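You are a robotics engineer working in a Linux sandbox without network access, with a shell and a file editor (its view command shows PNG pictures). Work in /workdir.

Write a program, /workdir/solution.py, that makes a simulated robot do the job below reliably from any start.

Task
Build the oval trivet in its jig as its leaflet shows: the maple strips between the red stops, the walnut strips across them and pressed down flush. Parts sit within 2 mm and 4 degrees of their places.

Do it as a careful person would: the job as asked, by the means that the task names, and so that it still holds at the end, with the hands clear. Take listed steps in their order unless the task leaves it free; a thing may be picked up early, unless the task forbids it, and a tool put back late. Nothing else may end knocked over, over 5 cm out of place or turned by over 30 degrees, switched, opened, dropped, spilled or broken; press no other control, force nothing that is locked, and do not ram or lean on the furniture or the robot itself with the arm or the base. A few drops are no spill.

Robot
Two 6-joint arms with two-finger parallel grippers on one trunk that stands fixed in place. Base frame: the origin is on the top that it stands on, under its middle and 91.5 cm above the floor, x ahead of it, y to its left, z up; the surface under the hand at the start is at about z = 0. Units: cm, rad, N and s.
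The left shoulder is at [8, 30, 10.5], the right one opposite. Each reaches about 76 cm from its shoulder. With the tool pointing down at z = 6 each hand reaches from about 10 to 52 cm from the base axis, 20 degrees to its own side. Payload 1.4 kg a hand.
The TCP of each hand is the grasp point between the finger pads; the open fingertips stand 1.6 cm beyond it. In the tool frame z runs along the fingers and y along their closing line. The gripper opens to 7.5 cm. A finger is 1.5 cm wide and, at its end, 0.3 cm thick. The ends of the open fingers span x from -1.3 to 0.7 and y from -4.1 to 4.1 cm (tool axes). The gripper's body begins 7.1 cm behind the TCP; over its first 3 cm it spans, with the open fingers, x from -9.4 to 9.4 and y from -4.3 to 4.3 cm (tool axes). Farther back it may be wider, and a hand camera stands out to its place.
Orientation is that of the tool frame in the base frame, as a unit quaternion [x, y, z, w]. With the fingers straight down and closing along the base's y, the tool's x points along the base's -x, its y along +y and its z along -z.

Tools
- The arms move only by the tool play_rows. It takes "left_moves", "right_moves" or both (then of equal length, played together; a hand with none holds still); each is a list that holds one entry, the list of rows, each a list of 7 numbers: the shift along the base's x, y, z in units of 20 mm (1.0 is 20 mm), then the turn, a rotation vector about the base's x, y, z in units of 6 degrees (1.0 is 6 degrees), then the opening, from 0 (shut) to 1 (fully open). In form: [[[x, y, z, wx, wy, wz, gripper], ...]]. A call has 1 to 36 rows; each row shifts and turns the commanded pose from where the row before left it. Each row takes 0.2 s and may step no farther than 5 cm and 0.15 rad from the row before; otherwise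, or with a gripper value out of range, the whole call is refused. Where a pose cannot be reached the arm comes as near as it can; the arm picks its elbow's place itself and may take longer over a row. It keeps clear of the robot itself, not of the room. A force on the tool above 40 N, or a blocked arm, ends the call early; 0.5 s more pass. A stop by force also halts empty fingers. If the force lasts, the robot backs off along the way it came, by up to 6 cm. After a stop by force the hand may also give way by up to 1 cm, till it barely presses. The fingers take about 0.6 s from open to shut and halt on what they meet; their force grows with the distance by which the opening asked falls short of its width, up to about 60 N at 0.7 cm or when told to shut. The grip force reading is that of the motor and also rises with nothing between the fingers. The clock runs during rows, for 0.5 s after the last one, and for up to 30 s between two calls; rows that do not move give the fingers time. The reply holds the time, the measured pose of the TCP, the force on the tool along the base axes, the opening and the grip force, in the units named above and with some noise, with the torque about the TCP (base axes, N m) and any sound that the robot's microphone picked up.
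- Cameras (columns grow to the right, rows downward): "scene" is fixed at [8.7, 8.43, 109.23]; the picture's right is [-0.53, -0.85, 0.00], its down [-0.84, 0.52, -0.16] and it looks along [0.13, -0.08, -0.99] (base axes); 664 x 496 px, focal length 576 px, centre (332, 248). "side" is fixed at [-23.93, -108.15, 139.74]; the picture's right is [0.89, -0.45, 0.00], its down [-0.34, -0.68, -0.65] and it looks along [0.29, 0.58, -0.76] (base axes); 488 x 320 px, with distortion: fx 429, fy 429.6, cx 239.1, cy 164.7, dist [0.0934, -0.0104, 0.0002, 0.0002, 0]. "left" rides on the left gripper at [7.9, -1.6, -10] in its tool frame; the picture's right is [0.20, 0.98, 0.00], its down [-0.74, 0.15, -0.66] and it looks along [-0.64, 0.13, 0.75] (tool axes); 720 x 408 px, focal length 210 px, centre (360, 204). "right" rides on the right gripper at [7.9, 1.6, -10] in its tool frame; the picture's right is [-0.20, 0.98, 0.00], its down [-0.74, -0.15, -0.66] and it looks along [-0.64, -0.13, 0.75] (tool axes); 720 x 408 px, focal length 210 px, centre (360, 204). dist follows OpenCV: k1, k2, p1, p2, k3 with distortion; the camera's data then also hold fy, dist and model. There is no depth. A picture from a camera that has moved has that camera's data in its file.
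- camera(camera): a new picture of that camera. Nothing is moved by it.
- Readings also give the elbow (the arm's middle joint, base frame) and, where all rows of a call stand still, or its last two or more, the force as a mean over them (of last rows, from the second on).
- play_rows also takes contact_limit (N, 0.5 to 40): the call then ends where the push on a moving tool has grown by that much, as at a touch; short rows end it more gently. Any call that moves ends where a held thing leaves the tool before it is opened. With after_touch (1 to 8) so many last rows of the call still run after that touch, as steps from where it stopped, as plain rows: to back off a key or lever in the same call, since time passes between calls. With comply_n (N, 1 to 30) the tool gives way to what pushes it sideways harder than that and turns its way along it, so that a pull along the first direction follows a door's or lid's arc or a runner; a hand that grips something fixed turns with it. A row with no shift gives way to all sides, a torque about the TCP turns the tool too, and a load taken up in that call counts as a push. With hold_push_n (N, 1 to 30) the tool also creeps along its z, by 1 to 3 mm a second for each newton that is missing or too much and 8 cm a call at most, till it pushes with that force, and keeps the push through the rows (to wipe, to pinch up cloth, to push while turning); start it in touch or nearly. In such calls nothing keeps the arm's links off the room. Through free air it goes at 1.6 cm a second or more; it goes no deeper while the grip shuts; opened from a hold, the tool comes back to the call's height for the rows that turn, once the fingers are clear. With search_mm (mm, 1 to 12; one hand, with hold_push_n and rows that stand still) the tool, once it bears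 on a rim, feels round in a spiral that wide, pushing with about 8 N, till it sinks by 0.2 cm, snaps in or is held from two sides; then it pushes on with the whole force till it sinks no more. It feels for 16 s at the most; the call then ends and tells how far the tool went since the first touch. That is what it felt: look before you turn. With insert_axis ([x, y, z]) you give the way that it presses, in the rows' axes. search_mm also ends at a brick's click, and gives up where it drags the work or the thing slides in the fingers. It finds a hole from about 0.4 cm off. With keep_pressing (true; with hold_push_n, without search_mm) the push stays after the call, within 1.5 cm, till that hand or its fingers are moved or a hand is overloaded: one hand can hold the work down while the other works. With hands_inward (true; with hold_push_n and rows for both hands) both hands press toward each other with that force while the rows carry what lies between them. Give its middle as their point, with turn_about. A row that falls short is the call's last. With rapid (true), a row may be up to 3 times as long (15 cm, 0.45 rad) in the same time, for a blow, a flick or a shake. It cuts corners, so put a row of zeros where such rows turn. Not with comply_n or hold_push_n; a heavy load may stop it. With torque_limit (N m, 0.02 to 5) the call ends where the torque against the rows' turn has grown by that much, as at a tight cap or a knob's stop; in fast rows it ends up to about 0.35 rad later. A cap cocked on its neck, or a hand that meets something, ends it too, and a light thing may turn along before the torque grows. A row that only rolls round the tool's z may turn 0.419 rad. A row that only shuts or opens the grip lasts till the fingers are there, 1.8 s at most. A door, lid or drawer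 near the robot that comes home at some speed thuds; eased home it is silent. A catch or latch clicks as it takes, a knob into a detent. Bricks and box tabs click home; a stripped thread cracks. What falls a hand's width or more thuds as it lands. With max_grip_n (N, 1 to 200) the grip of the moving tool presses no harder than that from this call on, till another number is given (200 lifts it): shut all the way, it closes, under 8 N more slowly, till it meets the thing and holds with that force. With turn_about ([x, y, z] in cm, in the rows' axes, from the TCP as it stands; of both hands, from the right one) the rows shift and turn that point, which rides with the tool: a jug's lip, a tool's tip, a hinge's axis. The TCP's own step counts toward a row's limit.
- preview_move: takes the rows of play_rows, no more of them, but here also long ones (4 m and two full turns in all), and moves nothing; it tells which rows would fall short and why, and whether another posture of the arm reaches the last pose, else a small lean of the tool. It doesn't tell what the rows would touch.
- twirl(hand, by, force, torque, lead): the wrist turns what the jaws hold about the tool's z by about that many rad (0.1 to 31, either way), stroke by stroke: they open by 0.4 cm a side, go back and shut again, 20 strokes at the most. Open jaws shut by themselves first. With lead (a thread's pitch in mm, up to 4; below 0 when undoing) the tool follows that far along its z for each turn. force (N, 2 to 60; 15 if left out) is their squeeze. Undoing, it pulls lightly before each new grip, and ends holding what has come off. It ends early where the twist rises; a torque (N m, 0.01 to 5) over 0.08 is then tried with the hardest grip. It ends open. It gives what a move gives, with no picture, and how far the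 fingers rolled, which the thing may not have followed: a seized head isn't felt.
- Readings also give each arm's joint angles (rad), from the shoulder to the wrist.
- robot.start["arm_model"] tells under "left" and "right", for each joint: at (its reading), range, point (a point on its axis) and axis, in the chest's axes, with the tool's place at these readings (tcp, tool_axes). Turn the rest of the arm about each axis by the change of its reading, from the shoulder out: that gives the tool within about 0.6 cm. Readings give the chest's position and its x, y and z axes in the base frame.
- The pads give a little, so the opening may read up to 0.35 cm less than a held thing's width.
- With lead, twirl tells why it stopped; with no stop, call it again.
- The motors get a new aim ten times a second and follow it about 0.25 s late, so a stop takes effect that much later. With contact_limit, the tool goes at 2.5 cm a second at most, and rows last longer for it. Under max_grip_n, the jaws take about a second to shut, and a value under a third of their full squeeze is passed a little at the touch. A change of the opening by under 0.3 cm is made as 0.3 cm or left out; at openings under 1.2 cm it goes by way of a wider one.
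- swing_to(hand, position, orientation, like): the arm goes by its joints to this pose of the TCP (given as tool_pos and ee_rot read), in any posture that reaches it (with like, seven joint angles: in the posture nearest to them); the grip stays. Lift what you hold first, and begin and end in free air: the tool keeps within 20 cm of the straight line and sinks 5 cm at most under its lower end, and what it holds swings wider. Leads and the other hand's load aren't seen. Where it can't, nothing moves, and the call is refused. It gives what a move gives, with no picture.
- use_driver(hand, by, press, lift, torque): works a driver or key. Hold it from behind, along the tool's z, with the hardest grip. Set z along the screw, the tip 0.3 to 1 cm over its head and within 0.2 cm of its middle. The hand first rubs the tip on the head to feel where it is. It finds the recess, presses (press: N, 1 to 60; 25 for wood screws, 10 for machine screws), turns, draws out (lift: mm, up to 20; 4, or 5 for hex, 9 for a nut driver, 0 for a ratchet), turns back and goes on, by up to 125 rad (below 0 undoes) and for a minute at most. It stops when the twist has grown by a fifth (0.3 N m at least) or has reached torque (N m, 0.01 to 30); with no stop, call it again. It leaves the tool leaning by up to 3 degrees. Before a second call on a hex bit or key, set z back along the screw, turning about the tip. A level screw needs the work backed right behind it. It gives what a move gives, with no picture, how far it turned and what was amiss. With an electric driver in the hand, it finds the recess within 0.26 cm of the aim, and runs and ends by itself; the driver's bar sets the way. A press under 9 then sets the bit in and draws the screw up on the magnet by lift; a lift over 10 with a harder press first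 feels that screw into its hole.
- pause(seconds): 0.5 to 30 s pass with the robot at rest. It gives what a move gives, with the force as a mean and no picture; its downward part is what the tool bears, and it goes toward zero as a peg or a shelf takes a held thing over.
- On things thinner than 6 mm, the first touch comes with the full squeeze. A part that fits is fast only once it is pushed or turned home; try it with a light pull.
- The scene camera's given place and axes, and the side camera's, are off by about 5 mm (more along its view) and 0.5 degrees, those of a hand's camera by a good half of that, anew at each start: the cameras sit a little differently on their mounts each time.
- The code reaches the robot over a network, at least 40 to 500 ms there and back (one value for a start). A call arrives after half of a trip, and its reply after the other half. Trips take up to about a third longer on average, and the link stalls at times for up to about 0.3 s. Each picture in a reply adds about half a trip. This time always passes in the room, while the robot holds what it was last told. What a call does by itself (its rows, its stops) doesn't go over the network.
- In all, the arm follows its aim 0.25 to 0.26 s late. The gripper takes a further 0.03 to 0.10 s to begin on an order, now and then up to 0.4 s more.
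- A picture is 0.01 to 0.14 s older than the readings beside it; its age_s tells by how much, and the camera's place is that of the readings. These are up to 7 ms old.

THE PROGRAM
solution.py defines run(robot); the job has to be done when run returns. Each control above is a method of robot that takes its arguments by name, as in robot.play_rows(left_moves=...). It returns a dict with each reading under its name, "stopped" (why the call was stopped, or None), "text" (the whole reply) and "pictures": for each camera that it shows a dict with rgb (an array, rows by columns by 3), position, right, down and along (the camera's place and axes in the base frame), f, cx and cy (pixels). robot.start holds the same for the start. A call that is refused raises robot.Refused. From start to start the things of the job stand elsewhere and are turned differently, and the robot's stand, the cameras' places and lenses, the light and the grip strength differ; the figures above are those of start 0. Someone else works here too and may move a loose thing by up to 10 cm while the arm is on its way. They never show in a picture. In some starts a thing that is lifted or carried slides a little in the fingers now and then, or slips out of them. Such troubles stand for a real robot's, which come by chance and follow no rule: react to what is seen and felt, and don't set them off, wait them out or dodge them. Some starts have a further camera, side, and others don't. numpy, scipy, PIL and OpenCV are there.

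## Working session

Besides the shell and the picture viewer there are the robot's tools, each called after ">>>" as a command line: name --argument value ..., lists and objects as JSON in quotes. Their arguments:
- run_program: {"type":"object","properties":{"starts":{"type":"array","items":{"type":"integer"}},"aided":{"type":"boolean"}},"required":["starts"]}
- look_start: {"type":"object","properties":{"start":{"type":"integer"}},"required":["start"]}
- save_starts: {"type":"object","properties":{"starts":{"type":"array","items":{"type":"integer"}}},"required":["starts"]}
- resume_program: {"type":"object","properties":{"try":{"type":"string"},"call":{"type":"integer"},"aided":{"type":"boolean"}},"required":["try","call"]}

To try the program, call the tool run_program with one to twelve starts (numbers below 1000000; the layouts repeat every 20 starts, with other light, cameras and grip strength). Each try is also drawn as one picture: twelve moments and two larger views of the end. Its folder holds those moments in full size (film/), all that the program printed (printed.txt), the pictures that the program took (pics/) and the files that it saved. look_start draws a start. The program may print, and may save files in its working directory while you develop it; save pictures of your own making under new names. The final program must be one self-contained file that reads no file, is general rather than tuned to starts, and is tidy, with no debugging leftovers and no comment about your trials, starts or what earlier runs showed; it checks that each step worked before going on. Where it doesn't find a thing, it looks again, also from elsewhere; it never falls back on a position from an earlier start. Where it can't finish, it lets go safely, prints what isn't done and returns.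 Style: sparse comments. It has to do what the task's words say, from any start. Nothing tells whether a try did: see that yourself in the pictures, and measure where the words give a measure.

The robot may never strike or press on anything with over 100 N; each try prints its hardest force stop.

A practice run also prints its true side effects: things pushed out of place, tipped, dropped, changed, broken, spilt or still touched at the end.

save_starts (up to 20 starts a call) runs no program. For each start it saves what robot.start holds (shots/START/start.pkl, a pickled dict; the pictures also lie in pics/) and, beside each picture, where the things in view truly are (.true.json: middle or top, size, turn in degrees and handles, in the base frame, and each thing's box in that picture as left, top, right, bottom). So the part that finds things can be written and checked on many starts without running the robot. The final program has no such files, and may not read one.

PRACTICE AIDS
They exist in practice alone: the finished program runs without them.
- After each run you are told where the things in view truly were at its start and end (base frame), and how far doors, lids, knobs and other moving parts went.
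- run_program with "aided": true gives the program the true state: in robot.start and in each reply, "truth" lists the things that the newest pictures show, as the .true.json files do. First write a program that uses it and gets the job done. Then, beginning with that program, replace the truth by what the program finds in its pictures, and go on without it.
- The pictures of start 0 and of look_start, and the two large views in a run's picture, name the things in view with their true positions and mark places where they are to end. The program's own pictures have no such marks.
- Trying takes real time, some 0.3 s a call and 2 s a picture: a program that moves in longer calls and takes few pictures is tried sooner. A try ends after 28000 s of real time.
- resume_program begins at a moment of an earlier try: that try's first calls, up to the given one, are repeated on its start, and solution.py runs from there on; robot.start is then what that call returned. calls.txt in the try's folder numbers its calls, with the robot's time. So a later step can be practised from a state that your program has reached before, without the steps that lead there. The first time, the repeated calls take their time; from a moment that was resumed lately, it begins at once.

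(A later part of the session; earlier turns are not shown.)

View /workdir/view/r.png

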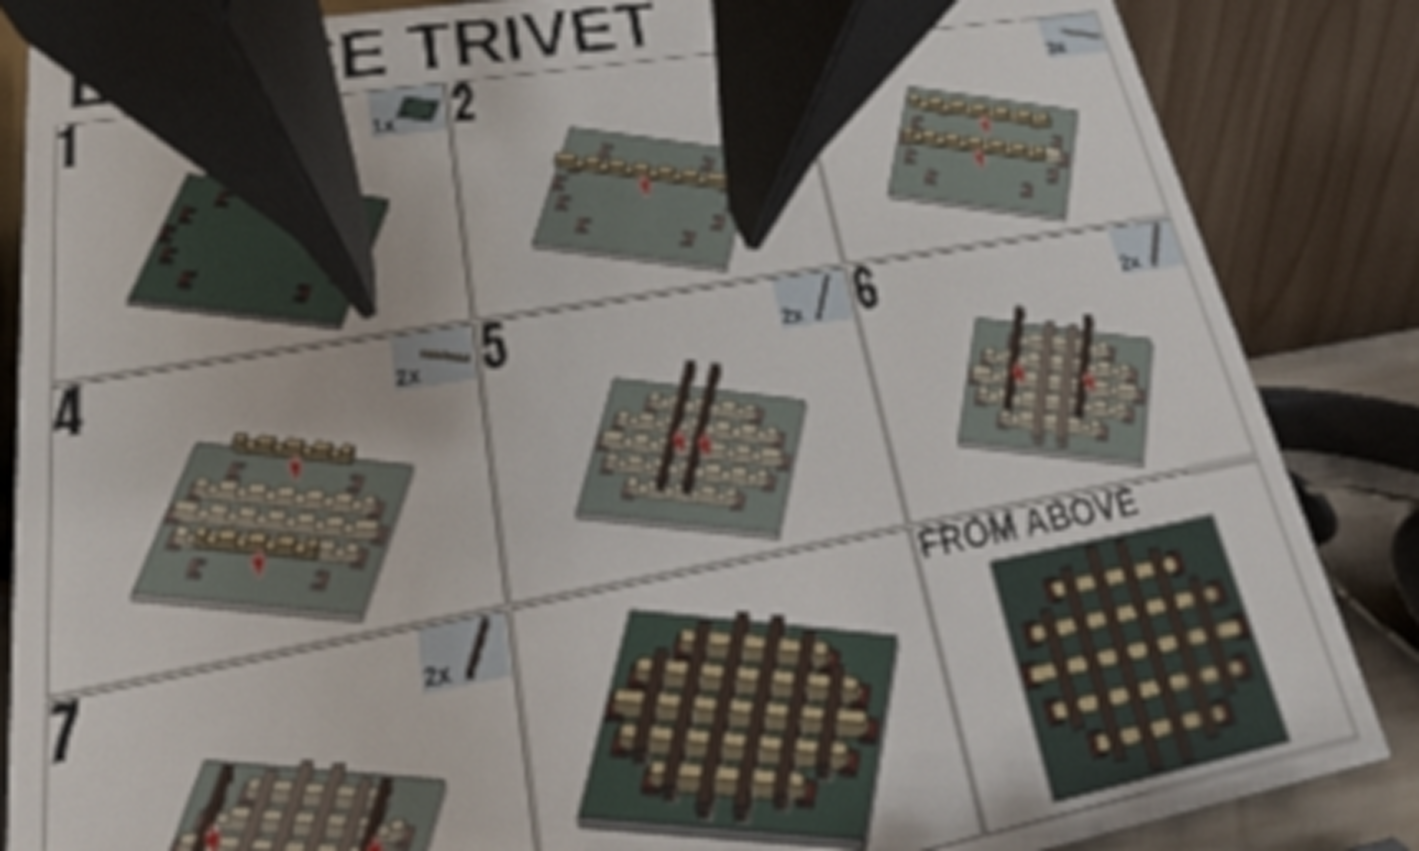

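View /workdir/view/r2.png

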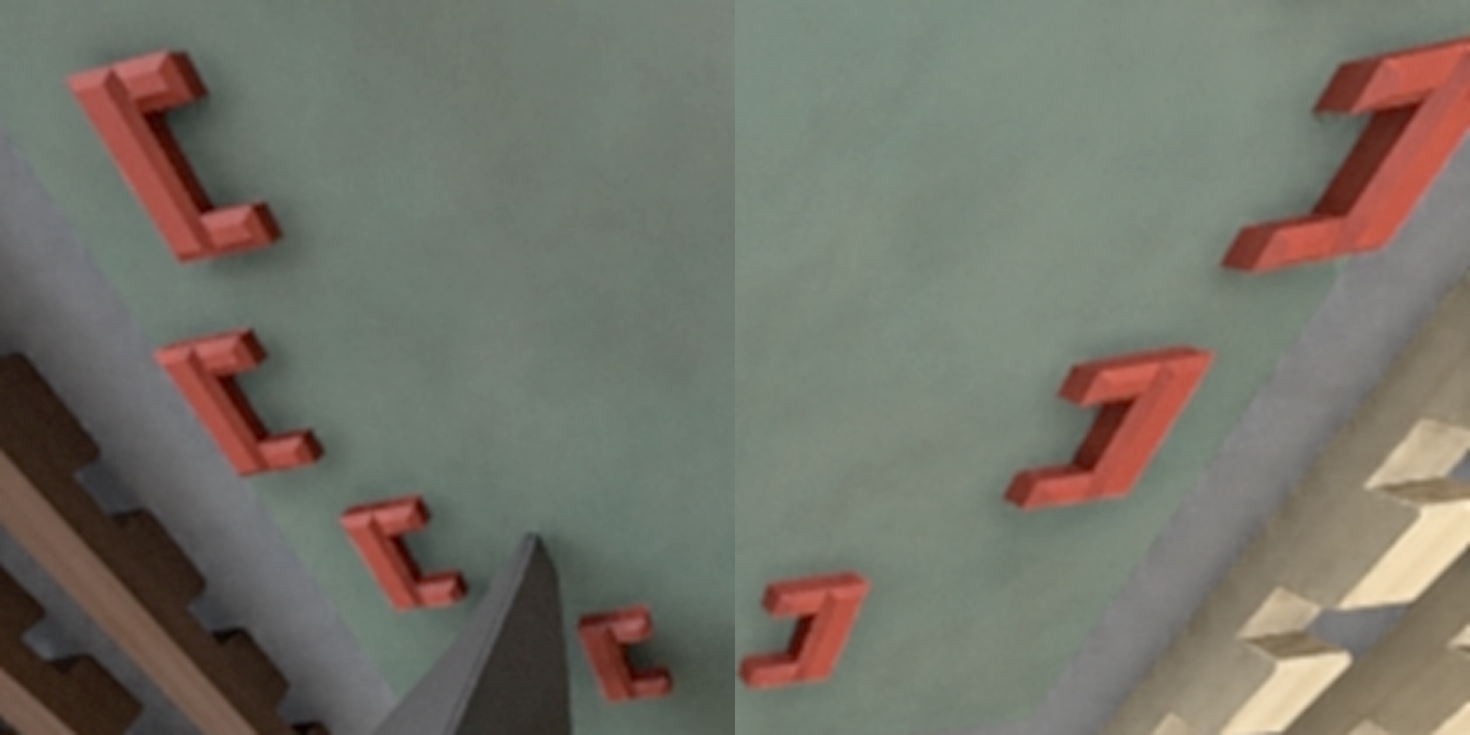

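```bash
cd /workdir; cat > solution.py <<'E'
import numpy as np, time, os, pickle
from scipy.spatial.transform import Rotation as Rot

def run(robot):
    print(os.getcwd())
    log=[]
    def show(r, h='right'):
        R=Rot.from_quat(r[h+'_ee_rot'])*Rot.from_quat([0,1,0,0]).inv()
        print(r['t'], r[h+'_tool_pos'], np.degrees(R.as_rotvec()).round(1), r[h+'_ft_force'], r[h+'_joint angles'], r['stopped'])
        log.append({k:v for k,v in r.items() if k!='pictures'})
    def mv(h, d, w=(0,0,0), g=1.0, n=None, **kw):
        d=np.array(d,float); w=np.array(w,float)
        n = n or int(max(1,np.ceil(np.linalg.norm(d)/2.5),np.ceil(np.linalg.norm(w)/6)))
        rows=[[*(d/n/2),*(w/n/6),g]]*n
        r=robot.play_rows(**{h+'_moves':[[list(map(float,x)) for x in rows]]},**kw)
        print(h,d,w,end=' -> ')
        show(r,h); return r
    cam=lambda c='right': robot.camera(camera=c)
    print(robot.preview_move(right_moves=[[[0,0,5,0,0,0,1]]])['text'])
    r=mv('right',(-2,0,10)); print([l for l in r['text'].split('\n') if not l.startswith(('left_','right_'))])
    mv('right',(-6,-8,-5)); cam()
    mv('right',(0,0,0),(0,25,0)); cam()
    mv('right',(-8,-4,-2)); cam()
    mv('right',(8,4,2),(0,-25,0))
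    mv('right',(-2,33,0)); cam()
    mv('right',(-6,0,0)); cam()
    mv('right',(0,0,-4)); cam()
    for k in range(6): mv('right',(0.1,0,0))
    cam()
    for k in range(8): mv('right',(-0.1,0,0))
    cam()
    for k in range(6): mv('right',(0,0.1,0))
    cam()
    for k in range(8): mv('right',(0,-0.1,0))
    cam()
    for k in range(6): mv('right',(0,0,0.1))
    cam()
    for k in range(8): mv('right',(0,0,-0.1))
    cam()
    for k in range(6): mv('right',(0,0,0),(0,0,0.5))
    cam()
    for k in range(8): mv('right',(0,0,0),(0,0,-0.5))
    cam()
    mv('right',(0,0,0),(0,0,91)); cam()
    mv('right',(4,10,0)); cam()
    mv('right',(4,0,0),(0,0,-90));cam()
    mv('right',(0,-35,3))
    mv('left',(-8,-10,-4)); cam('left')
    mv('left',(0,-6,0),(0,0,-90)); cam('left')
    mv('left',(0,-8,0)); cam('left')
    mv('left',(-4,-10,0),g=0.16); cam('left');cam('scene')
    mv('left',(0,-8,0),g=0.16); cam('left')
    mv('right',(-6,8,-2),(0,0,80)); cam()
    pickle.dump(log,open('log.pkl','wb'))
E
```

```text
(no output)
```

>>> run_program --starts '[1]'

```text
start 1: the program ran to its end; ended at 92 s after 99 calls; force stops 0; side effects: none; picture: runs/004_start1/film.png
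truly, at the start (base frame, cm): short notched maple strip middle [23.8, 21.0, 2.1], turned 0.0 degrees; medium notched maple strip middle [31.0, 29.8, 2.1], turned 0.0 degrees; long notched maple strip middle [31.0, 12.2, 2.1], turned 0.0 degrees; medium notched maple strip middle [32.0, 16.6, 2.1], turned 0.0 degrees; short notched maple strip middle [36.0, 25.4, 2.1], turned 0.0 degrees; short notched walnut strip middle [23.5, -31.0, 2.1], turned 0.0 degrees; medium notched walnut strip middle [29.0, -22.2, 2.1], turned 0.0 degrees; long notched walnut strip middle [31.1, -45.0, 0.6], turned 178.0 degrees; long notched walnut strip middle [32.5, -26.6, 2.1], turned 0.0 degrees; medium notched walnut strip middle [34.0, -35.4, 2.1], turned 0.0 degrees; short notched walnut strip middle [38.0, -31.0, 2.1], turned 0.0 degrees; trivet leaflet middle [58.1, -25.0, 13.3], turned -90.0 degrees; featherboard leaflet middle [58.1, 19.0, 13.3], turned -90.0 degrees; grey kit board middle [31.0, -5.0, 0.6], turned -90.0 degrees; trivet jig middle [27.5, -5.0, 2.2], turned -90.0 degrees; ear defenders middle [53.0, -56.6, 4.1], turned -90.0 degrees
truly, at the end (base frame, cm): short notched maple strip middle [23.8, 21.0, 2.1], turned 0.0 degrees; medium notched maple strip middle [31.0, 29.8, 2.1], turned 0.0 degrees; long notched maple strip middle [31.0, 12.2, 2.1], turned 0.0 degrees; medium notched maple strip middle [32.0, 16.6, 2.1], turned 0.0 degrees; short notched maple strip middle [36.0, 25.4, 2.1], turned 0.0 degrees; short notched walnut strip middle [23.5, -31.0, 2.1], turned 0.0 degrees; medium notched walnut strip middle [29.0, -22.2, 2.1], turned 0.0 degrees; long notched walnut strip middle [31.1, -45.0, 0.6], turned 178.0 degrees; long notched walnut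 strip middle [32.5, -26.6, 2.1], turned 0.0 degrees; medium notched walnut strip middle [34.0, -35.4, 2.1], turned 0.0 degrees; short notched walnut strip middle [38.0, -31.0, 2.1], turned 0.0 degrees; trivet jig middle [27.5, -5.0, 2.2], turned -90.0 degrees; grey kit board middle [31.0, -5.0, 0.6], turned -90.0 degrees; trivet leaflet middle [58.1, -25.0, 13.3], turned -90.0 degrees; ear defenders middle [53.0, -56.6, 4.1], turned -90.0 degrees; featherboard leaflet middle [58.1, 19.0, 13.3], turned -90.0 degrees
 [24.92, -4.91, 6.72] [ 0.2 -9.6  2. ] [-0.1, 0.0, 0.1] [0.887, 0.185, 0.0, 1.834, 1.009, 1.696, 0.845] None
right [0. 0. 0.] [ 0.   0.  -0.5] -> 60.0 [24.93, -4.9, 6.71] [ 0.3 -9.6  1.8] [0.9, 0.9, 0.2] [0.887, 0.185, 0.0, 1.834, 1.009, 1.696, 0.848] None
right [0. 0. 0.] [ 0.   0.  -0.5] -> 60.9 [24.97, -4.9, 6.71] [ 0.3 -9.8  1.3] [-0.1, 0.5, 0.1] [0.885, 0.185, 0.0, 1.834, 1.009, 1.696, 0.855] None
right [0. 0. 0.] [ 0.   0.  -0.5] -> 61.7 [24.96, -4.93, 6.7] [ 0.3 -9.6  0.6] [0.1, -0.6, 0.0] [0.883, 0.185, 0.0, 1.836, 1.009, 1.696, 0.866] None
right [0. 0. 0.] [ 0.   0.  -0.5] -> 62.6 [24.94, -4.9, 6.7] [ 0.3 -9.6  0.3] [-0.2, 0.6, 0.1] [0.883, 0.185, 0.0, 1.836, 1.009, 1.695, 0.871] None
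right [0. 0. 0.] [ 0.   0.  -0.5] -> 63.4 [25.0, -4.89, 6.69] [ 0.3 -9.6 -0.5] [-0.8, -1.3, 0.2] [0.881, 0.185, 0.0, 1.836, 1.009, 1.696, 0.883] None
right [0. 0. 0.] [ 0.   0.  -0.5] -> 64.3 [25.0, -4.89, 6.7] [ 0.3 -9.6 -0.5] [0.0, -0.3, 0.8] [0.881, 0.185, 0.0, 1.836, 1.009, 1.696, 0.883] None
right [0. 0. 0.] [ 0.  0. 91.] -> 68.4 [25.05, -4.96, 6.63] [ 7.5 -7.9 89.2] [1.1, 0.7, 0.1] [0.949, 0.188, 0.0, 1.834, 0.976, 1.475, -0.604] None
right [ 4. 10.  0.] [0. 0. 0.] -> 70.3 [28.96, 5.17, 6.85] [ 7.9 -7.8 90. ] [-2.0, -3.2, -0.1] [1.011, 0.602, 0.0, 1.246, 1.147, 1.477, -0.557] None
right [4. 0. 0.] [  0.   0. -90.] -> 74.2 [32.88, 5.19, 6.69] [ 0.7 -9.9  0.3] [-1.3, -1.8, -0.7] [0.89, 0.698, 0.0, 1.094, 1.23, 1.695, 0.876] None
right [  0. -35.   3.] [0. 0. 0.] -> 78.0 [33.04, -29.98, 9.6] [ 0.  -9.6 -0.3] [-0.2, 0.3, -0.2] [0.0, 0.01, 0.0, 1.915, 1.049, 1.571, 0.005] None
left [ -8. -10.  -4.] [0. 0. 0.] -> 79.9 [31.93, 19.72, 9.14] [-0.3  0.1 -0.1] [2.1, 0.1, 0.3] [0.323, 0.19, 0.0, 1.751, 1.201, 1.564, 0.321] None
left [ 0. -6.  0.] [  0.   0. -90.] -> 83.8 [31.77, 13.62, 9.07] [ -0.6   0.1 -89.4] [1.0, 0.5, 0.1] [0.674, 0.236, 0.0, 1.696, 1.213, 1.562, -0.887] None
left [ 0. -8.  0.] [0. 0. 0.] -> 85.5 [31.96, 5.8, 9.27] [ -0.8  -0.1 -89.9] [-1.8, 2.4, -0.7] [0.829, 0.445, 0.0, 1.405, 1.29, 1.56, -0.74] None
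left [ -4. -10.   0.] [0. 0. 0.] -> 87.4 [27.81, -4.39, 9.34] [ -0.5   0.  -90. ] [-1.3, 3.1, -0.8] [1.056, 0.721, 0.0, 0.969, 1.45, 1.564, -0.515] None
left [ 0. -8.  0.] [0. 0. 0.] -> 88.9 [27.92, -6.65, 9.23] [ -0.6  -0.3 -90.2] [-1.7, 2.2, -1.1] [1.077, 0.841, 0.0, 0.763, 1.531, 1.564, -0.497] None
right [-6.  8. -2.] [ 0.  0. 80.] -> 91.5 [29.65, -25.33, 8.46] [ 3.7 -9.1 45.2] [1.5, -1.8, -0.8] [0.232, -0.098, 0.0, 2.061, 1.035, 1.485, -0.553] None
```

```bash
cd /workdir; ls runs/004_start1; cut -c1-330 runs/004_start1/printed.txt | head -62 | sed 's/right \[/[/' 
```

```text
calls.txt
film
film.png
log.pkl
pics
printed.txt
solution.py
/workdir/runs/004_start1
right hand would fall short: row 1 (row 1: joint 4 at its end (1 is at the shoulder); short by 7.7 cm and 0.0 rad; no clear posture reaches the last pose from here; it does with the tool turned by [0.0, -0.262, 0.0] rad about the base axes)
[-2.  0. 10.] [0. 0. 0.] -> 1.2 [39.14, -29.7, 15.67] [ 0.3 -0.1 -0.1] [-0.2, 1.1, -1.3] [0.005, 0.421, 0.0, 1.185, 1.532, 1.566, 0.009] None
['t: 1.2', 'right hand out of reach, approached as far as the arm can: row 2 (row 2: joint 4 at its end (1 is at the shoulder); short by 1.1 cm and 0.0 rad)', "right joints allow a turn about the tool's z of: [2.094, -2.094]", 'chest position: [-0.01, 0.0, 10.48]', 'chest axes: [[1.0, 0.0, 0.0], [0.0, 1.0, 0.0], [0.0, 0.0, 1.0]]
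[-6. -8. -5.] [0. 0. 0.] -> 2.8 [33.19, -37.89, 10.71] [ 0.2  0.  -0.3] [2.5, -1.0, 0.6] [-0.248, 0.208, 0.0, 1.667, 1.269, 1.567, -0.239] None
[0. 0. 0.] [ 0. 25.  0.] -> 4.5 [33.19, -37.8, 10.81] [ 0.5 14.9  0.2] [-0.7, 0.7, 0.2] [-0.218, 0.442, 0.0, 1.428, 1.529, 1.62, -0.215] None
[-8. -4. -2.] [0. 0. 0.] -> 6.2 [25.22, -41.69, 8.86] [ 0.6 15.4 -0.2] [0.8, -0.1, 1.3] [-0.403, 0.211, 0.0, 1.817, 1.367, 1.665, -0.386] None
[8. 4. 2.] [  0. -25.   0.] -> 8.1 [32.96, -37.74, 10.79] [ 0.3 -9.5  0.1] [1.0, -0.8, 0.3] [-0.267, 0.047, 0.0, 1.829, 1.107, 1.522, -0.265] None
[-2. 33.  0.] [0. 0. 0.] -> 11.5 [31.06, -4.62, 10.86] [ 0.8 -9.8  0.2] [-1.5, -2.1, -1.7] [0.759, 0.323, 0.0, 1.497, 1.187, 1.679, 0.747] None
[-6.  0.  0.] [0. 0. 0.] -> 13.0 [25.27, -4.8, 10.78] [ 0.5 -9.4  0.2] [0.8, 1.6, 1.6] [0.876, 0.178, 0.0, 1.681, 1.171, 1.691, 0.866] None
[ 0.  0. -4.] [0. 0. 0.] -> 14.3 [25.15, -4.72, 6.9] [ 0.6 -9.6  0. ] [0.1, -0.1, 2.1] [0.881, 0.19, 0.0, 1.822, 1.014, 1.693, 0.873] None
[0.1 0.  0. ] [0. 0. 0.] -> 15.4 [25.25, -4.7, 6.91] [ 0.7 -9.6  0. ] [-1.1, -1.3, -0.6] [0.878, 0.192, 0.0, 1.819, 1.014, 1.693, 0.873] None
[0.1 0.  0. ] [0. 0. 0.] -> 16.2 [25.25, -4.69, 6.83] [ 0.6 -9.5  0. ] [-0.1, -1.2, -0.2] [0.878, 0.195, 0.0, 1.819, 1.014, 1.693, 0.873] None
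[0.1 0.  0. ] [0. 0. 0.] -> 17.1 [25.41, -4.61, 6.87] [ 0.6 -9.6 -0.1] [-1.9, -1.1, -0.7] [0.876, 0.199, 0.0, 1.813, 1.014, 1.693, 0.873] None
[0.1 0.  0. ] [0. 0. 0.] -> 17.9 [25.53, -4.65, 6.88] [ 0.7 -9.6 -0.2] [-2.2, -1.0, 0.8] [0.873, 0.199, 0.0, 1.812, 1.014, 1.693, 0.871] None
[0.1 0.  0. ] [0. 0. 0.] -> 18.8 [25.61, -4.71, 6.9] [ 0.7 -9.6 -0.2] [-1.1, -1.0, 0.2] [0.871, 0.199, 0.0, 1.812, 1.014, 1.693, 0.869] None
[0.1 0.  0. ] [0. 0. 0.] -> 19.7 [25.72, -4.67, 6.92] [ 0.7 -9.8 -0.3] [-1.4, -1.3, -0.1] [0.867, 0.202, 0.0, 1.806, 1.014, 1.693, 0.866] None
[-0.1  0.   0. ] [0. 0. 0.] -> 20.8 [25.68, -4.62, 6.92] [ 0.7 -9.8 -0.1] [-0.7, -1.5, 0.0] [0.871, 0.202, 0.0, 1.808, 1.014, 1.693, 0.866] None
[-0.1  0.   0. ] [0. 0. 0.] -> 21.6 [25.53, -4.67, 6.82] [ 0.5 -9.6 -0.1] [1.7, 0.7, 0.6] [0.873, 0.202, 0.0, 1.812, 1.014, 1.693, 0.867] None
[-0.1  0.   0. ] [0. 0. 0.] -> 22.5 [25.39, -4.73, 6.76] [ 0.5 -9.5  0. ] [1.9, 0.0, 0.7] [0.874, 0.199, 0.0, 1.815, 1.014, 1.693, 0.867] None
[-0.1  0.   0. ] [0. 0. 0.] -> 23.3 [25.29, -4.62, 6.79] [ 0.5 -9.5  0.1] [-0.5, -0.8, -0.4] [0.88, 0.199, 0.0, 1.815, 1.014, 1.693, 0.869] None
[-0.1  0.   0. ] [0. 0. 0.] -> 24.2 [25.21, -4.64, 6.88] [ 0.6 -9.6  0.1] [1.5, 1.3, 0.1] [0.881, 0.195, 0.0, 1.819, 1.014, 1.693, 0.871] None
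[-0.1  0.   0. ] [0. 0. 0.] -> 25.0 [25.13, -4.57, 6.9] [ 0.6 -9.5  0.1] [-0.2, 0.1, -0.4] [0.885, 0.195, 0.0, 1.817, 1.014, 1.693, 0.874] None
[-0.1  0.   0. ] [0. 0. 0.] -> 25.9 [25.08, -4.55, 6.95] [ 0.7 -9.6  0.1] [0.5, 0.4, 0.0] [0.887, 0.192, 0.0, 1.819, 1.014, 1.693, 0.876] None
[-0.1  0.   0. ] [0. 0. 0.] -> 26.8 [24.93, -4.64, 6.9] [ 0.6 -9.5  0.2] [0.9, 0.4, 1.2] [0.887, 0.188, 0.0, 1.824, 1.014, 1.693, 0.876] None
[0.  0.1 0. ] [0. 0. 0.] -> 27.9 [24.97, -4.62, 6.9] [ 0.6 -9.5  0.1] [-0.3, -1.2, -0.2] [0.887, 0.19, 0.0, 1.824, 1.014, 1.693, 0.876] None
[0.  0.1 0. ] [0. 0. 0.] -> 28.7 [24.98, -4.51, 6.93] [ 0.7 -9.6  0.1] [-1.3, -2.1, -0.8] [0.888, 0.192, 0.0, 1.819, 1.014, 1.693, 0.878] None
[0.  0.1 0. ] [0. 0. 0.] -> 29.6 [25.0, -4.34, 6.93] [ 0.8 -9.8  0.1] [-0.3, -0.7, -0.9] [0.892, 0.194, 0.0, 1.815, 1.016, 1.693, 0.88] None
[0.  0.1 0. ] [0. 0. 0.] -> 30.5 [24.96, -4.29, 6.96] [ 0.8 -9.8  0.2] [-1.4, -1.2, -0.8] [0.894, 0.194, 0.0, 1.813, 1.016, 1.693, 0.883] None
[0.  0.1 0. ] [0. 0. 0.] -> 31.4 [24.88, -4.23, 6.93] [ 0.7 -9.6  0.2] [-0.7, -0.7, 0.0] [0.895, 0.195, 0.0, 1.813, 1.016, 1.693, 0.885] None
[0.  0.1 0. ] [0. 0. 0.] -> 32.2 [24.87, -4.15, 6.87] [ 0.7 -9.6  0.2] [-0.2, -1.8, -0.4] [0.899, 0.201, 0.0, 1.812, 1.016, 1.693, 0.887] None
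[ 0.  -0.1  0. ] [0. 0. 0.] -> 33.3 [24.88, -4.16, 6.88] [ 0.7 -9.6  0.2] [0.1, 0.2, 0.2] [0.897, 0.199, 0.0, 1.812, 1.016, 1.693, 0.887] None
[ 0.  -0.1  0. ] [0. 0. 0.] -> 34.1 [24.74, -4.34, 6.82] [ 0.6 -9.5  0.2] [1.0, 0.9, 1.6] [0.897, 0.195, 0.0, 1.82, 1.016, 1.693, 0.887] None
[ 0.  -0.1  0. ] [0. 0. 0.] -> 35.0 [24.79, -4.4, 6.78] [ 0.5 -9.4  0. ] [0.7, 1.8, 0.2] [0.894, 0.195, 0.0, 1.82, 1.016, 1.693, 0.887] None
[ 0.  -0.1  0. ] [0. 0. 0.] -> 35.9 [24.79, -4.41, 6.78] [ 0.5 -9.4  0. ] [1.1, 0.7, 0.4] [0.894, 0.195, 0.0, 1.82, 1.016, 1.693, 0.887] None
[ 0.  -0.1  0. ] [0. 0. 0.] -> 36.7 [24.8, -4.48, 6.83] [ 0.6 -9.5  0. ] [0.0, -0.4, 0.6] [0.894, 0.19, 0.0, 1.824, 1.016, 1.693, 0.887] None
[ 0.  -0.1  0. ] [0. 0. 0.] -> 37.6 [24.81, -4.51, 6.84] [ 0.6 -9.5  0. ] [0.2, 0.3, 0.4] [0.894, 0.19, 0.0, 1.824, 1.016, 1.693, 0.887] None
[ 0.  -0.1  0. ] [0. 0. 0.] -> 38.4 [24.75, -4.7, 6.82] [ 0.3 -9.4 -0.1] [0.7, 1.7, 0.3] [0.89, 0.187, 0.0, 1.831, 1.014, 1.693, 0.885] None
[ 0.  -0.1  0. ] [0. 0. 0.] -> 39.3 [24.8, -4.74, 6.87] [ 0.5 -9.5 -0.1] [0.7, 1.9, 0.1] [0.888, 0.185, 0.0, 1.831, 1.014, 1.693, 0.885] None
[0.  0.  0.1] [0. 0. 0.] -> 40.4 [24.85, -4.77, 6.87] [ 0.5 -9.5 -0.2] [0.5, 0.7, -0.1] [0.887, 0.183, 0.0, 1.831, 1.016, 1.693, 0.883] None
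[0.  0.  0.1] [0. 0. 0.] -> 41.2 [24.91, -4.79, 6.95] [ 0.6 -9.5 -0.1] [0.3, -0.3, 0.4] [0.885, 0.183, 0.0, 1.829, 1.018, 1.693, 0.881] None
[0.  0.  0.1] [0. 0. 0.] -> 42.1 [24.92, -4.74, 7.05] [ 0.6 -9.6 -0.1] [0.4, 0.1, -0.7] [0.885, 0.183, 0.0, 1.826, 1.019, 1.693, 0.881] None
[0.  0.  0.1] [0. 0. 0.] -> 42.9 [24.96, -4.72, 7.18] [ 0.7 -9.6 -0.1] [-0.8, -0.8, -1.0] [0.885, 0.182, 0.0, 1.82, 1.023, 1.693, 0.881] None
[0.  0.  0.1] [0. 0. 0.] -> 43.8 [24.93, -4.78, 7.27] [ 0.6 -9.6 -0.1] [0.1, 0.9, -1.0] [0.885, 0.182, 0.0, 1.819, 1.028, 1.693, 0.881] None
[0.  0.  0.1] [0. 0. 0.] -> 44.6 [24.92, -4.73, 7.41] [ 0.6 -9.6 -0.1] [-1.3, -0.4, -1.2] [0.885, 0.18, 0.0, 1.815, 1.033, 1.693, 0.881] None
[ 0.   0.  -0.1] [0. 0. 0.] -> 45.7 [24.92, -4.74, 7.41] [ 0.6 -9.6 -0.1] [1.2, 1.7, 0.6] [0.885, 0.18, 0.0, 1.815, 1.033, 1.693, 0.881] None
[ 0.   0.  -0.1] [0. 0. 0.] -> 46.6 [24.91, -4.77, 7.35] [ 0.6 -9.5 -0.1] [0.1, 0.3, 0.1] [0.885, 0.18, 0.0, 1.817, 1.031, 1.693, 0.881] None
[ 0.   0.  -0.1] [0. 0. 0.] -> 47.5 [24.88, -4.81, 7.28] [ 0.5 -9.5 -0.1] [0.7, 0.2, 0.3] [0.885, 0.18, 0.0, 1.82, 1.03, 1.693, 0.881] None
[ 0.   0.  -0.1] [0. 0. 0.] -> 48.4 [24.84, -4.86, 7.18] [ 0.5 -9.5 -0.1] [0.7, 0.4, -0.4] [0.885, 0.18, 0.0, 1.824, 1.028, 1.693, 0.881] None
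[ 0.   0.  -0.1] [0. 0. 0.] -> 49.2 [24.86, -4.81, 7.14] [ 0.6 -9.6 -0.1] [0.7, 1.5, 0.0] [0.885, 0.18, 0.0, 1.826, 1.023, 1.693, 0.881] None
[ 0.   0.  -0.1] [0. 0. 0.] -> 50.1 [24.84, -4.84, 6.96] [ 0.5 -9.5 -0.1] [-0.1, 0.3, 0.8] [0.885, 0.18, 0.0, 1.833, 1.018, 1.693, 0.881] None
[ 0.   0.  -0.1] [0. 0. 0.] -> 50.9 [24.8, -4.91, 6.8] [ 0.5 -9.5 -0.1] [0.2, 0.1, 0.2] [0.885, 0.18, 0.0, 1.838, 1.012, 1.693, 0.881] None
[ 0.   0.  -0.1] [0. 0. 0.] -> 51.8 [24.82, -4.87, 6.79] [ 0.6 -9.5 -0.1] [-0.1, 0.4, 0.9] [0.885, 0.18, 0.0, 1.84, 1.009, 1.693, 0.881] None
[0. 0. 0.] [0.  0.  0.5] -> 52.9 [24.89, -4.92, 6.79] [ 0.3 -9.8  0.1] [-0.5, -0.7, 0.1] [0.885, 0.18, 0.0, 1.838, 1.011, 1.696, 0.874] None
[0. 0. 0.] [0.  0.  0.5] -> 53.8 [24.91, -4.96, 6.73] [ 0.5 -9.6  0.5] [-0.2, 0.8, 1.5] [0.883, 0.18, 0.0, 1.84, 1.009, 1.695, 0.869] None
[0. 0. 0.] [0.  0.  0.5] -> 54.6 [24.91, -4.92, 6.74] [ 0.5 -9.6  0.9] [-0.3, 0.2, -0.3] [0.885, 0.182, 0.0, 1.838, 1.009, 1.695, 0.862] None
[0. 0. 0.] [0.  0.  0.5] -> 55.5 [24.87, -4.93, 6.74] [ 0.5 -9.6  1.5] [-1.0, -1.2, -0.5] [0.887, 0.182, 0.0, 1.838, 1.009, 1.695, 0.853] None
[0. 0. 0.] [0.  0.  0.5] -> 56.3 [24.99, -4.95, 6.75] [ 0.3 -9.6  2. ] [-1.0, -0.8, 0.0] [0.885, 0.185, 0.0, 1.834, 1.009, 1.695, 0.845] None
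[0. 0. 0.] [0.  0.  0.5] -> 57.2 [24.94, -4.86, 6.76] [ 0.5 -9.6  2.8] [-0.9, -1.6, -0.3] [0.888, 0.185, 0.0, 1.833, 1.009, 1.695, 0.834] None
[0. 0. 0.] [ 0.   0.  -0.5] -> 58.3 [24.96, -4.87, 6.77] [ 0.3 -9.6  2.3] [0.4, 0.0, 0.1] [0.887, 0.185, 0.0, 1.833, 1.009, 1.696, 0.84] None
[0. 0. 0.] [ 0.   0.  -0.5] -> 59.1 [24.92, -4.91, 6.72] [ 0.2 -9.6  2. ] [-0.1, 0.0, 0.1] [0.887, 0.185, 0.0, 1.834, 1.009, 1.696, 0.845] None
[0. 0. 0.] [ 0.   0.  -0.5] -> 60.0 [24.93, -4.9, 6.71] [ 0.3 -9.6  1.8] [0.9, 0.9, 0.2] [0.887, 0.185, 0.0, 1.834, 1.009, 1.696, 0.848] None
```

```bash
cd /workdir; ls runs/004_start1/pics/*.png | xargs -n1 basename | tr '\n' ' '; cat > view/mont.py <<'E'
import sys,cv2,numpy as np,glob
def mont(files,out,cols=2,scale=1.0,gamma=0.8):
    ims=[]
    for f in files:
        im=cv2.imread(f) if isinstance(f,str) else f
        im=np.clip((im/255.)**gamma*255,0,255).astype(np.uint8)
        if scale!=1: im=cv2.resize(im,None,fx=scale,fy=scale,interpolation=cv2.INTER_CUBIC if scale>1 else cv2.INTER_AREA)
        if isinstance(f,str): cv2.putText(im,f.split('/')[-1][:-4],(4,14),0,0.5,(0,255,255),1)
        ims.append(im)
    h=max(i.shape[0] for i in ims); w=max(i.shape[1] for i in ims)
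    ims=[np.pad(i,((0,h-i.shape[0]),(0,w-i.shape[1]),(0,0))) for i in ims]
    while len(ims)%cols: ims.append(np.zeros_like(ims[0]))
    cv2.imwrite(out,np.vstack([np.hstack(ims[k:k+cols]) for k in range(0,len(ims),cols)]))
if __name__=='__main__':
    d=sys.argv[1]
    fs=[glob.glob(f'{d}/pics/{int(n):03d}_*.png')[0] for n in sys.argv[2:]]
    mont(fs,'/workdir/view/r.png')
E
```

```text
000_left.png 000_right.png 000_scene.png 000_side.png 004_right.png 006_right.png 009_right.png 013_right.png 015_right.png 017_right.png 025_right.png 035_right.png 043_right.png 054_right.png 062_right.png 072_right.png 080_right.png 090_right.png 093_right.png 095_right.png 098_right.png 102_left.png 104_left.png 107_left.png 109_left.png 110_scene.png 112_left.png 114_right.png 
```

```bash
cd /workdir; python3 view/mont.py runs/004_start1 9 17 93 95 102 109
```

```text
(no output)
```

View /workdir/view/r.png

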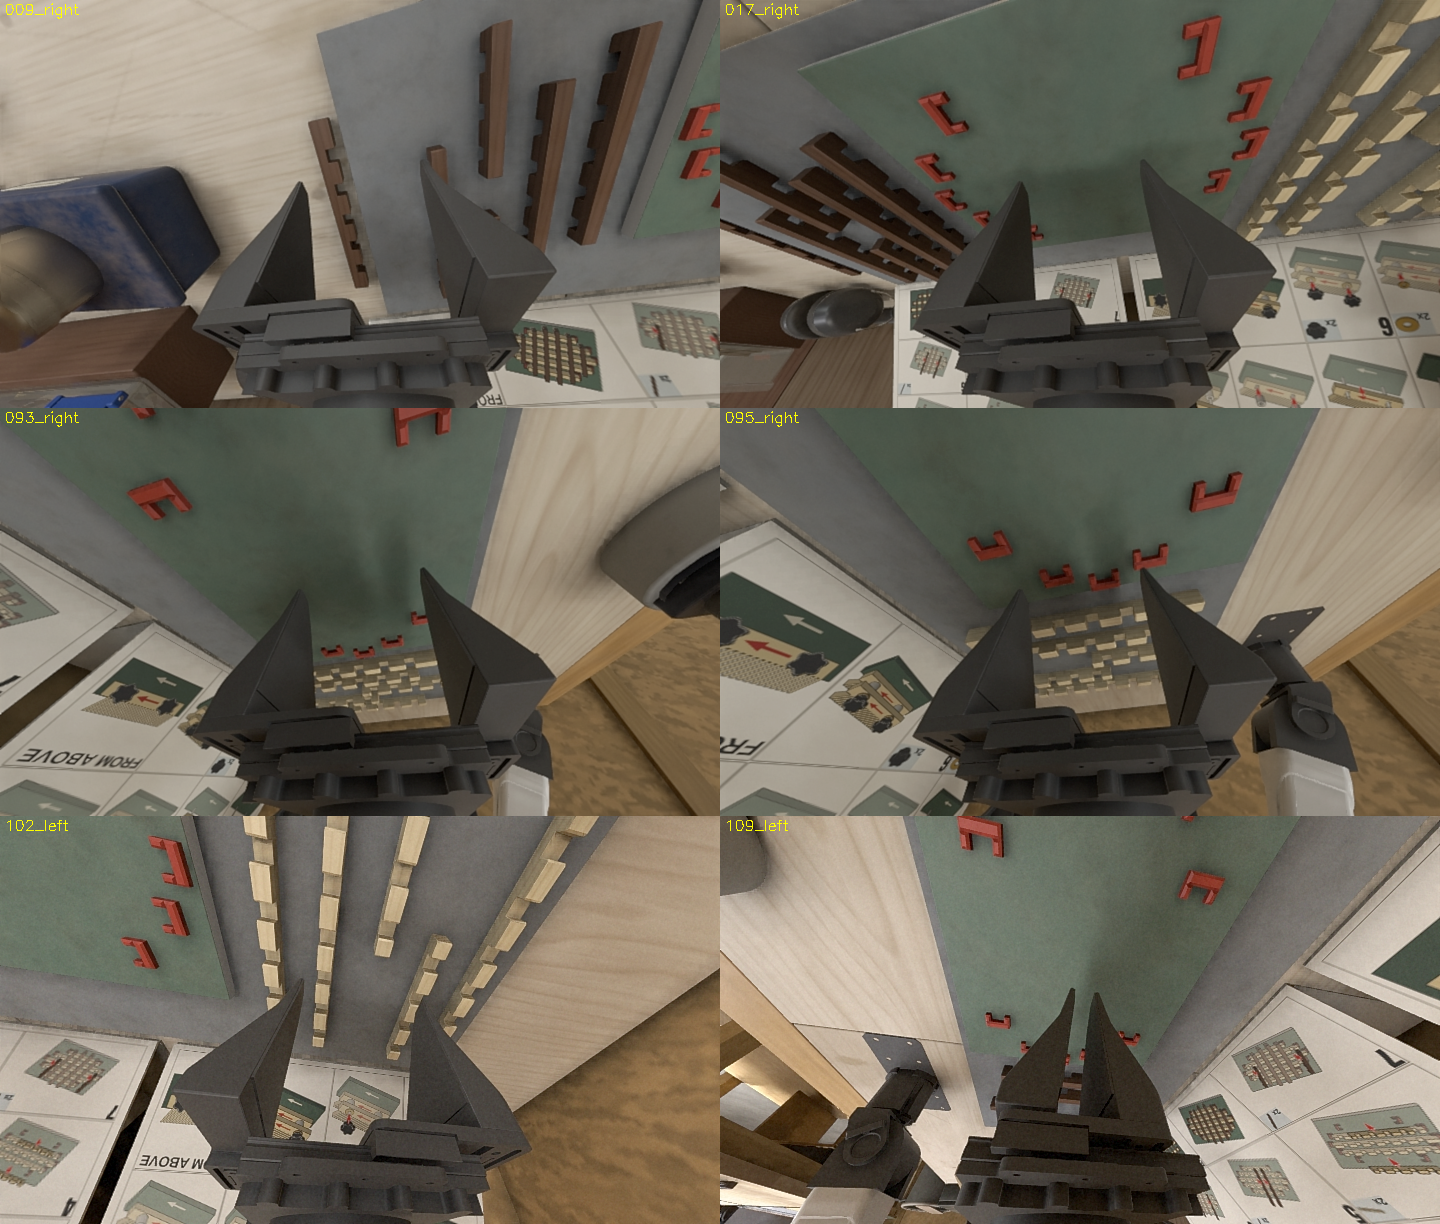

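```bash
cd /workdir; cat > view/rect.py <<'E'
import cv2,numpy as np,json,pickle,sys
def rect(p,z,x0,x1,y0,y1,ppc):
    xs=np.arange(x1,x0,-1/ppc); ys=np.arange(y1,y0,-1/ppc)
    X,Y=np.meshgrid(xs,ys,indexing='ij')
    P=np.stack([X,Y,np.full_like(X,z)],-1)-p['position']
    d=P@p['along']; u=p['cx']+p['f']*(P@p['right'])/d-0.5; v=p['cy']+p['f']*(P@p['down'])/d-0.5
    return cv2.remap(p['rgb'],u.astype('f'),v.astype('f'),cv2.INTER_CUBIC)
if __name__=='__main__':
    acc=None;n=0
    for s in [7,11,15,8,3,1,19]:
        d=pickle.load(open(f'shots/{s}/start.pkl','rb'))
        im=rect(d['pictures']['scene'],3.0,14,47,-35,25,22).astype('f')
        if acc is None: acc=im.copy();ref=im;n=1;continue
        r=lambda a: np.ascontiguousarray((a[...,0]-a[...,1])[150:650,350:950])
        W=np.eye(2,3,dtype='f'); sh,_=cv2.phaseCorrelate(r(ref),r(im)); W[:,2]=sh
        _,W=cv2.findTransformECC(r(ref),r(im),W,cv2.MOTION_AFFINE,(3,50,1e-5),None,5)
        W[:,2]+=np.array([350,150])-W[:,:2]@[350,150]
        acc+=cv2.warpAffine(im,W,im.shape[1::-1],flags=cv2.INTER_CUBIC|cv2.WARP_INVERSE_MAP);n+=1
    a=acc/n
    red=(a[...,0]-a[...,1])>25; red[:,:350]=0; red[:,950:]=0
    k,l,st,ce=cv2.connectedComponentsWithStats(red.astype('u1'))
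    for i in range(1,k):
        if st[i,4]>100: print('x',round(47-(st[i,1]+st[i,3]/2)/22,2),'y',round(25-(st[i,0]+st[i,2]/2)/22,2),'size',(st[i,[3,2]]/22).round(2))
    a=np.clip((a/255)**0.8*290,0,255).astype('u1')[...,::-1].copy()
    for x in range(15,47): cv2.line(a,(0,(47-x)*22),(12,(47-x)*22),(0,255,255)); x%5 or cv2.putText(a,str(x),(14,(47-x)*22+4),0,0.4,(0,255,255))
    cv2.imwrite('view/r.png',a)
E
python3 view/rect.py
```

```text
x 34.5 y 1.43 size [2.36 1.5 ]
x 34.5 y -12.86 size [2.36 1.55]
x 31.09 y 4.95 size [2.36 1.55]
x 31.09 y -16.39 size [2.36 1.59]
x 27.68 y 6.25 size [2.36 1.59]
x 27.64 y -17.55 size [2.36 1.27]
x 24.27 y 4.95 size [2.36 1.55]
x 24.23 y -16.36 size [2.36 1.55]
x 20.86 y 1.43 size [2.36 1.5 ]
x 20.84 y -12.86 size [2.41 1.55]
```

View /workdir/view/r.png

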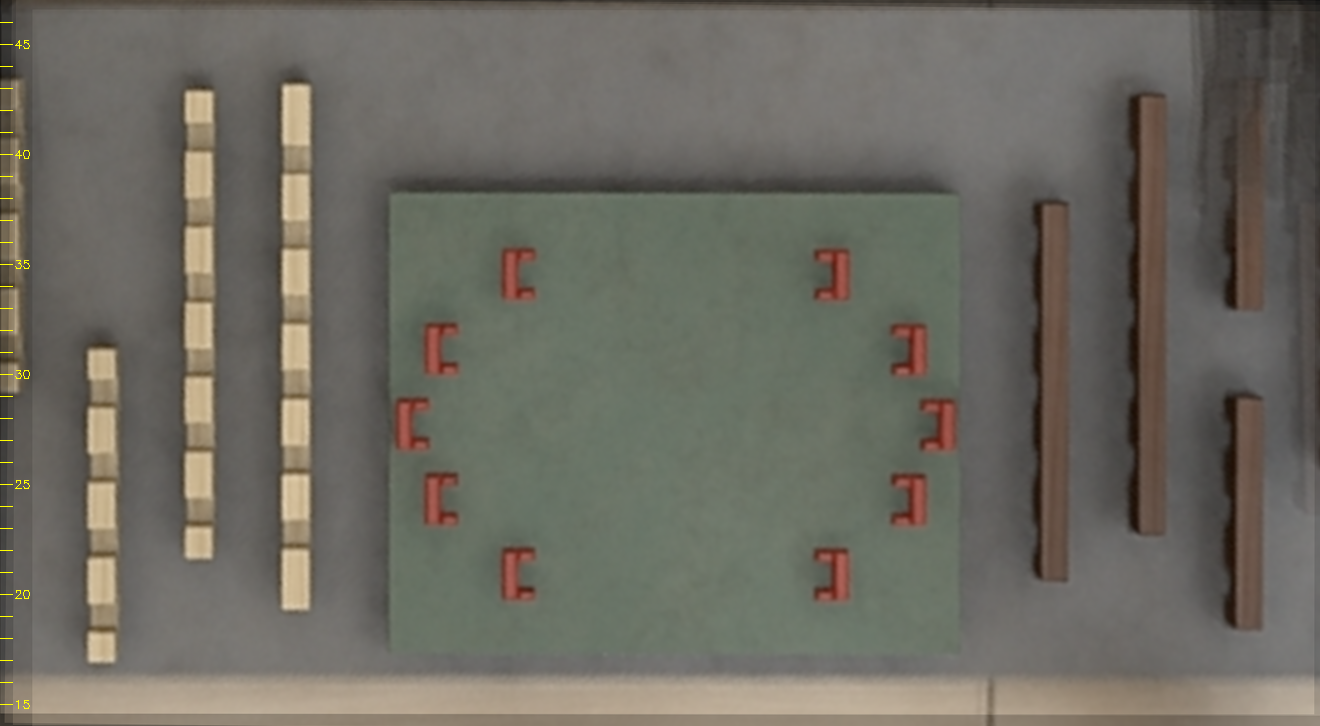

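```bash
cd /workdir; python3 -c "
import cv2,numpy as np
from view.mont import mont
P='runs/004_start1/pics/'
def c(f,x,y,w=70,h=70): return cv2.imread(P+f+'.png')[y:y+h,x:x+w]
mont([c('017_right',445,12),c('017_right',190,78),c('095_right',462,50),c('093_right',125,55),c('102_left',135,12),c('109_left',225,0),c('102_left',228,0),c('017_right',632,30),c('009_right',520,85)],'view/r.png',3,6.5,0.7)
"
```

```text
(no output)
```

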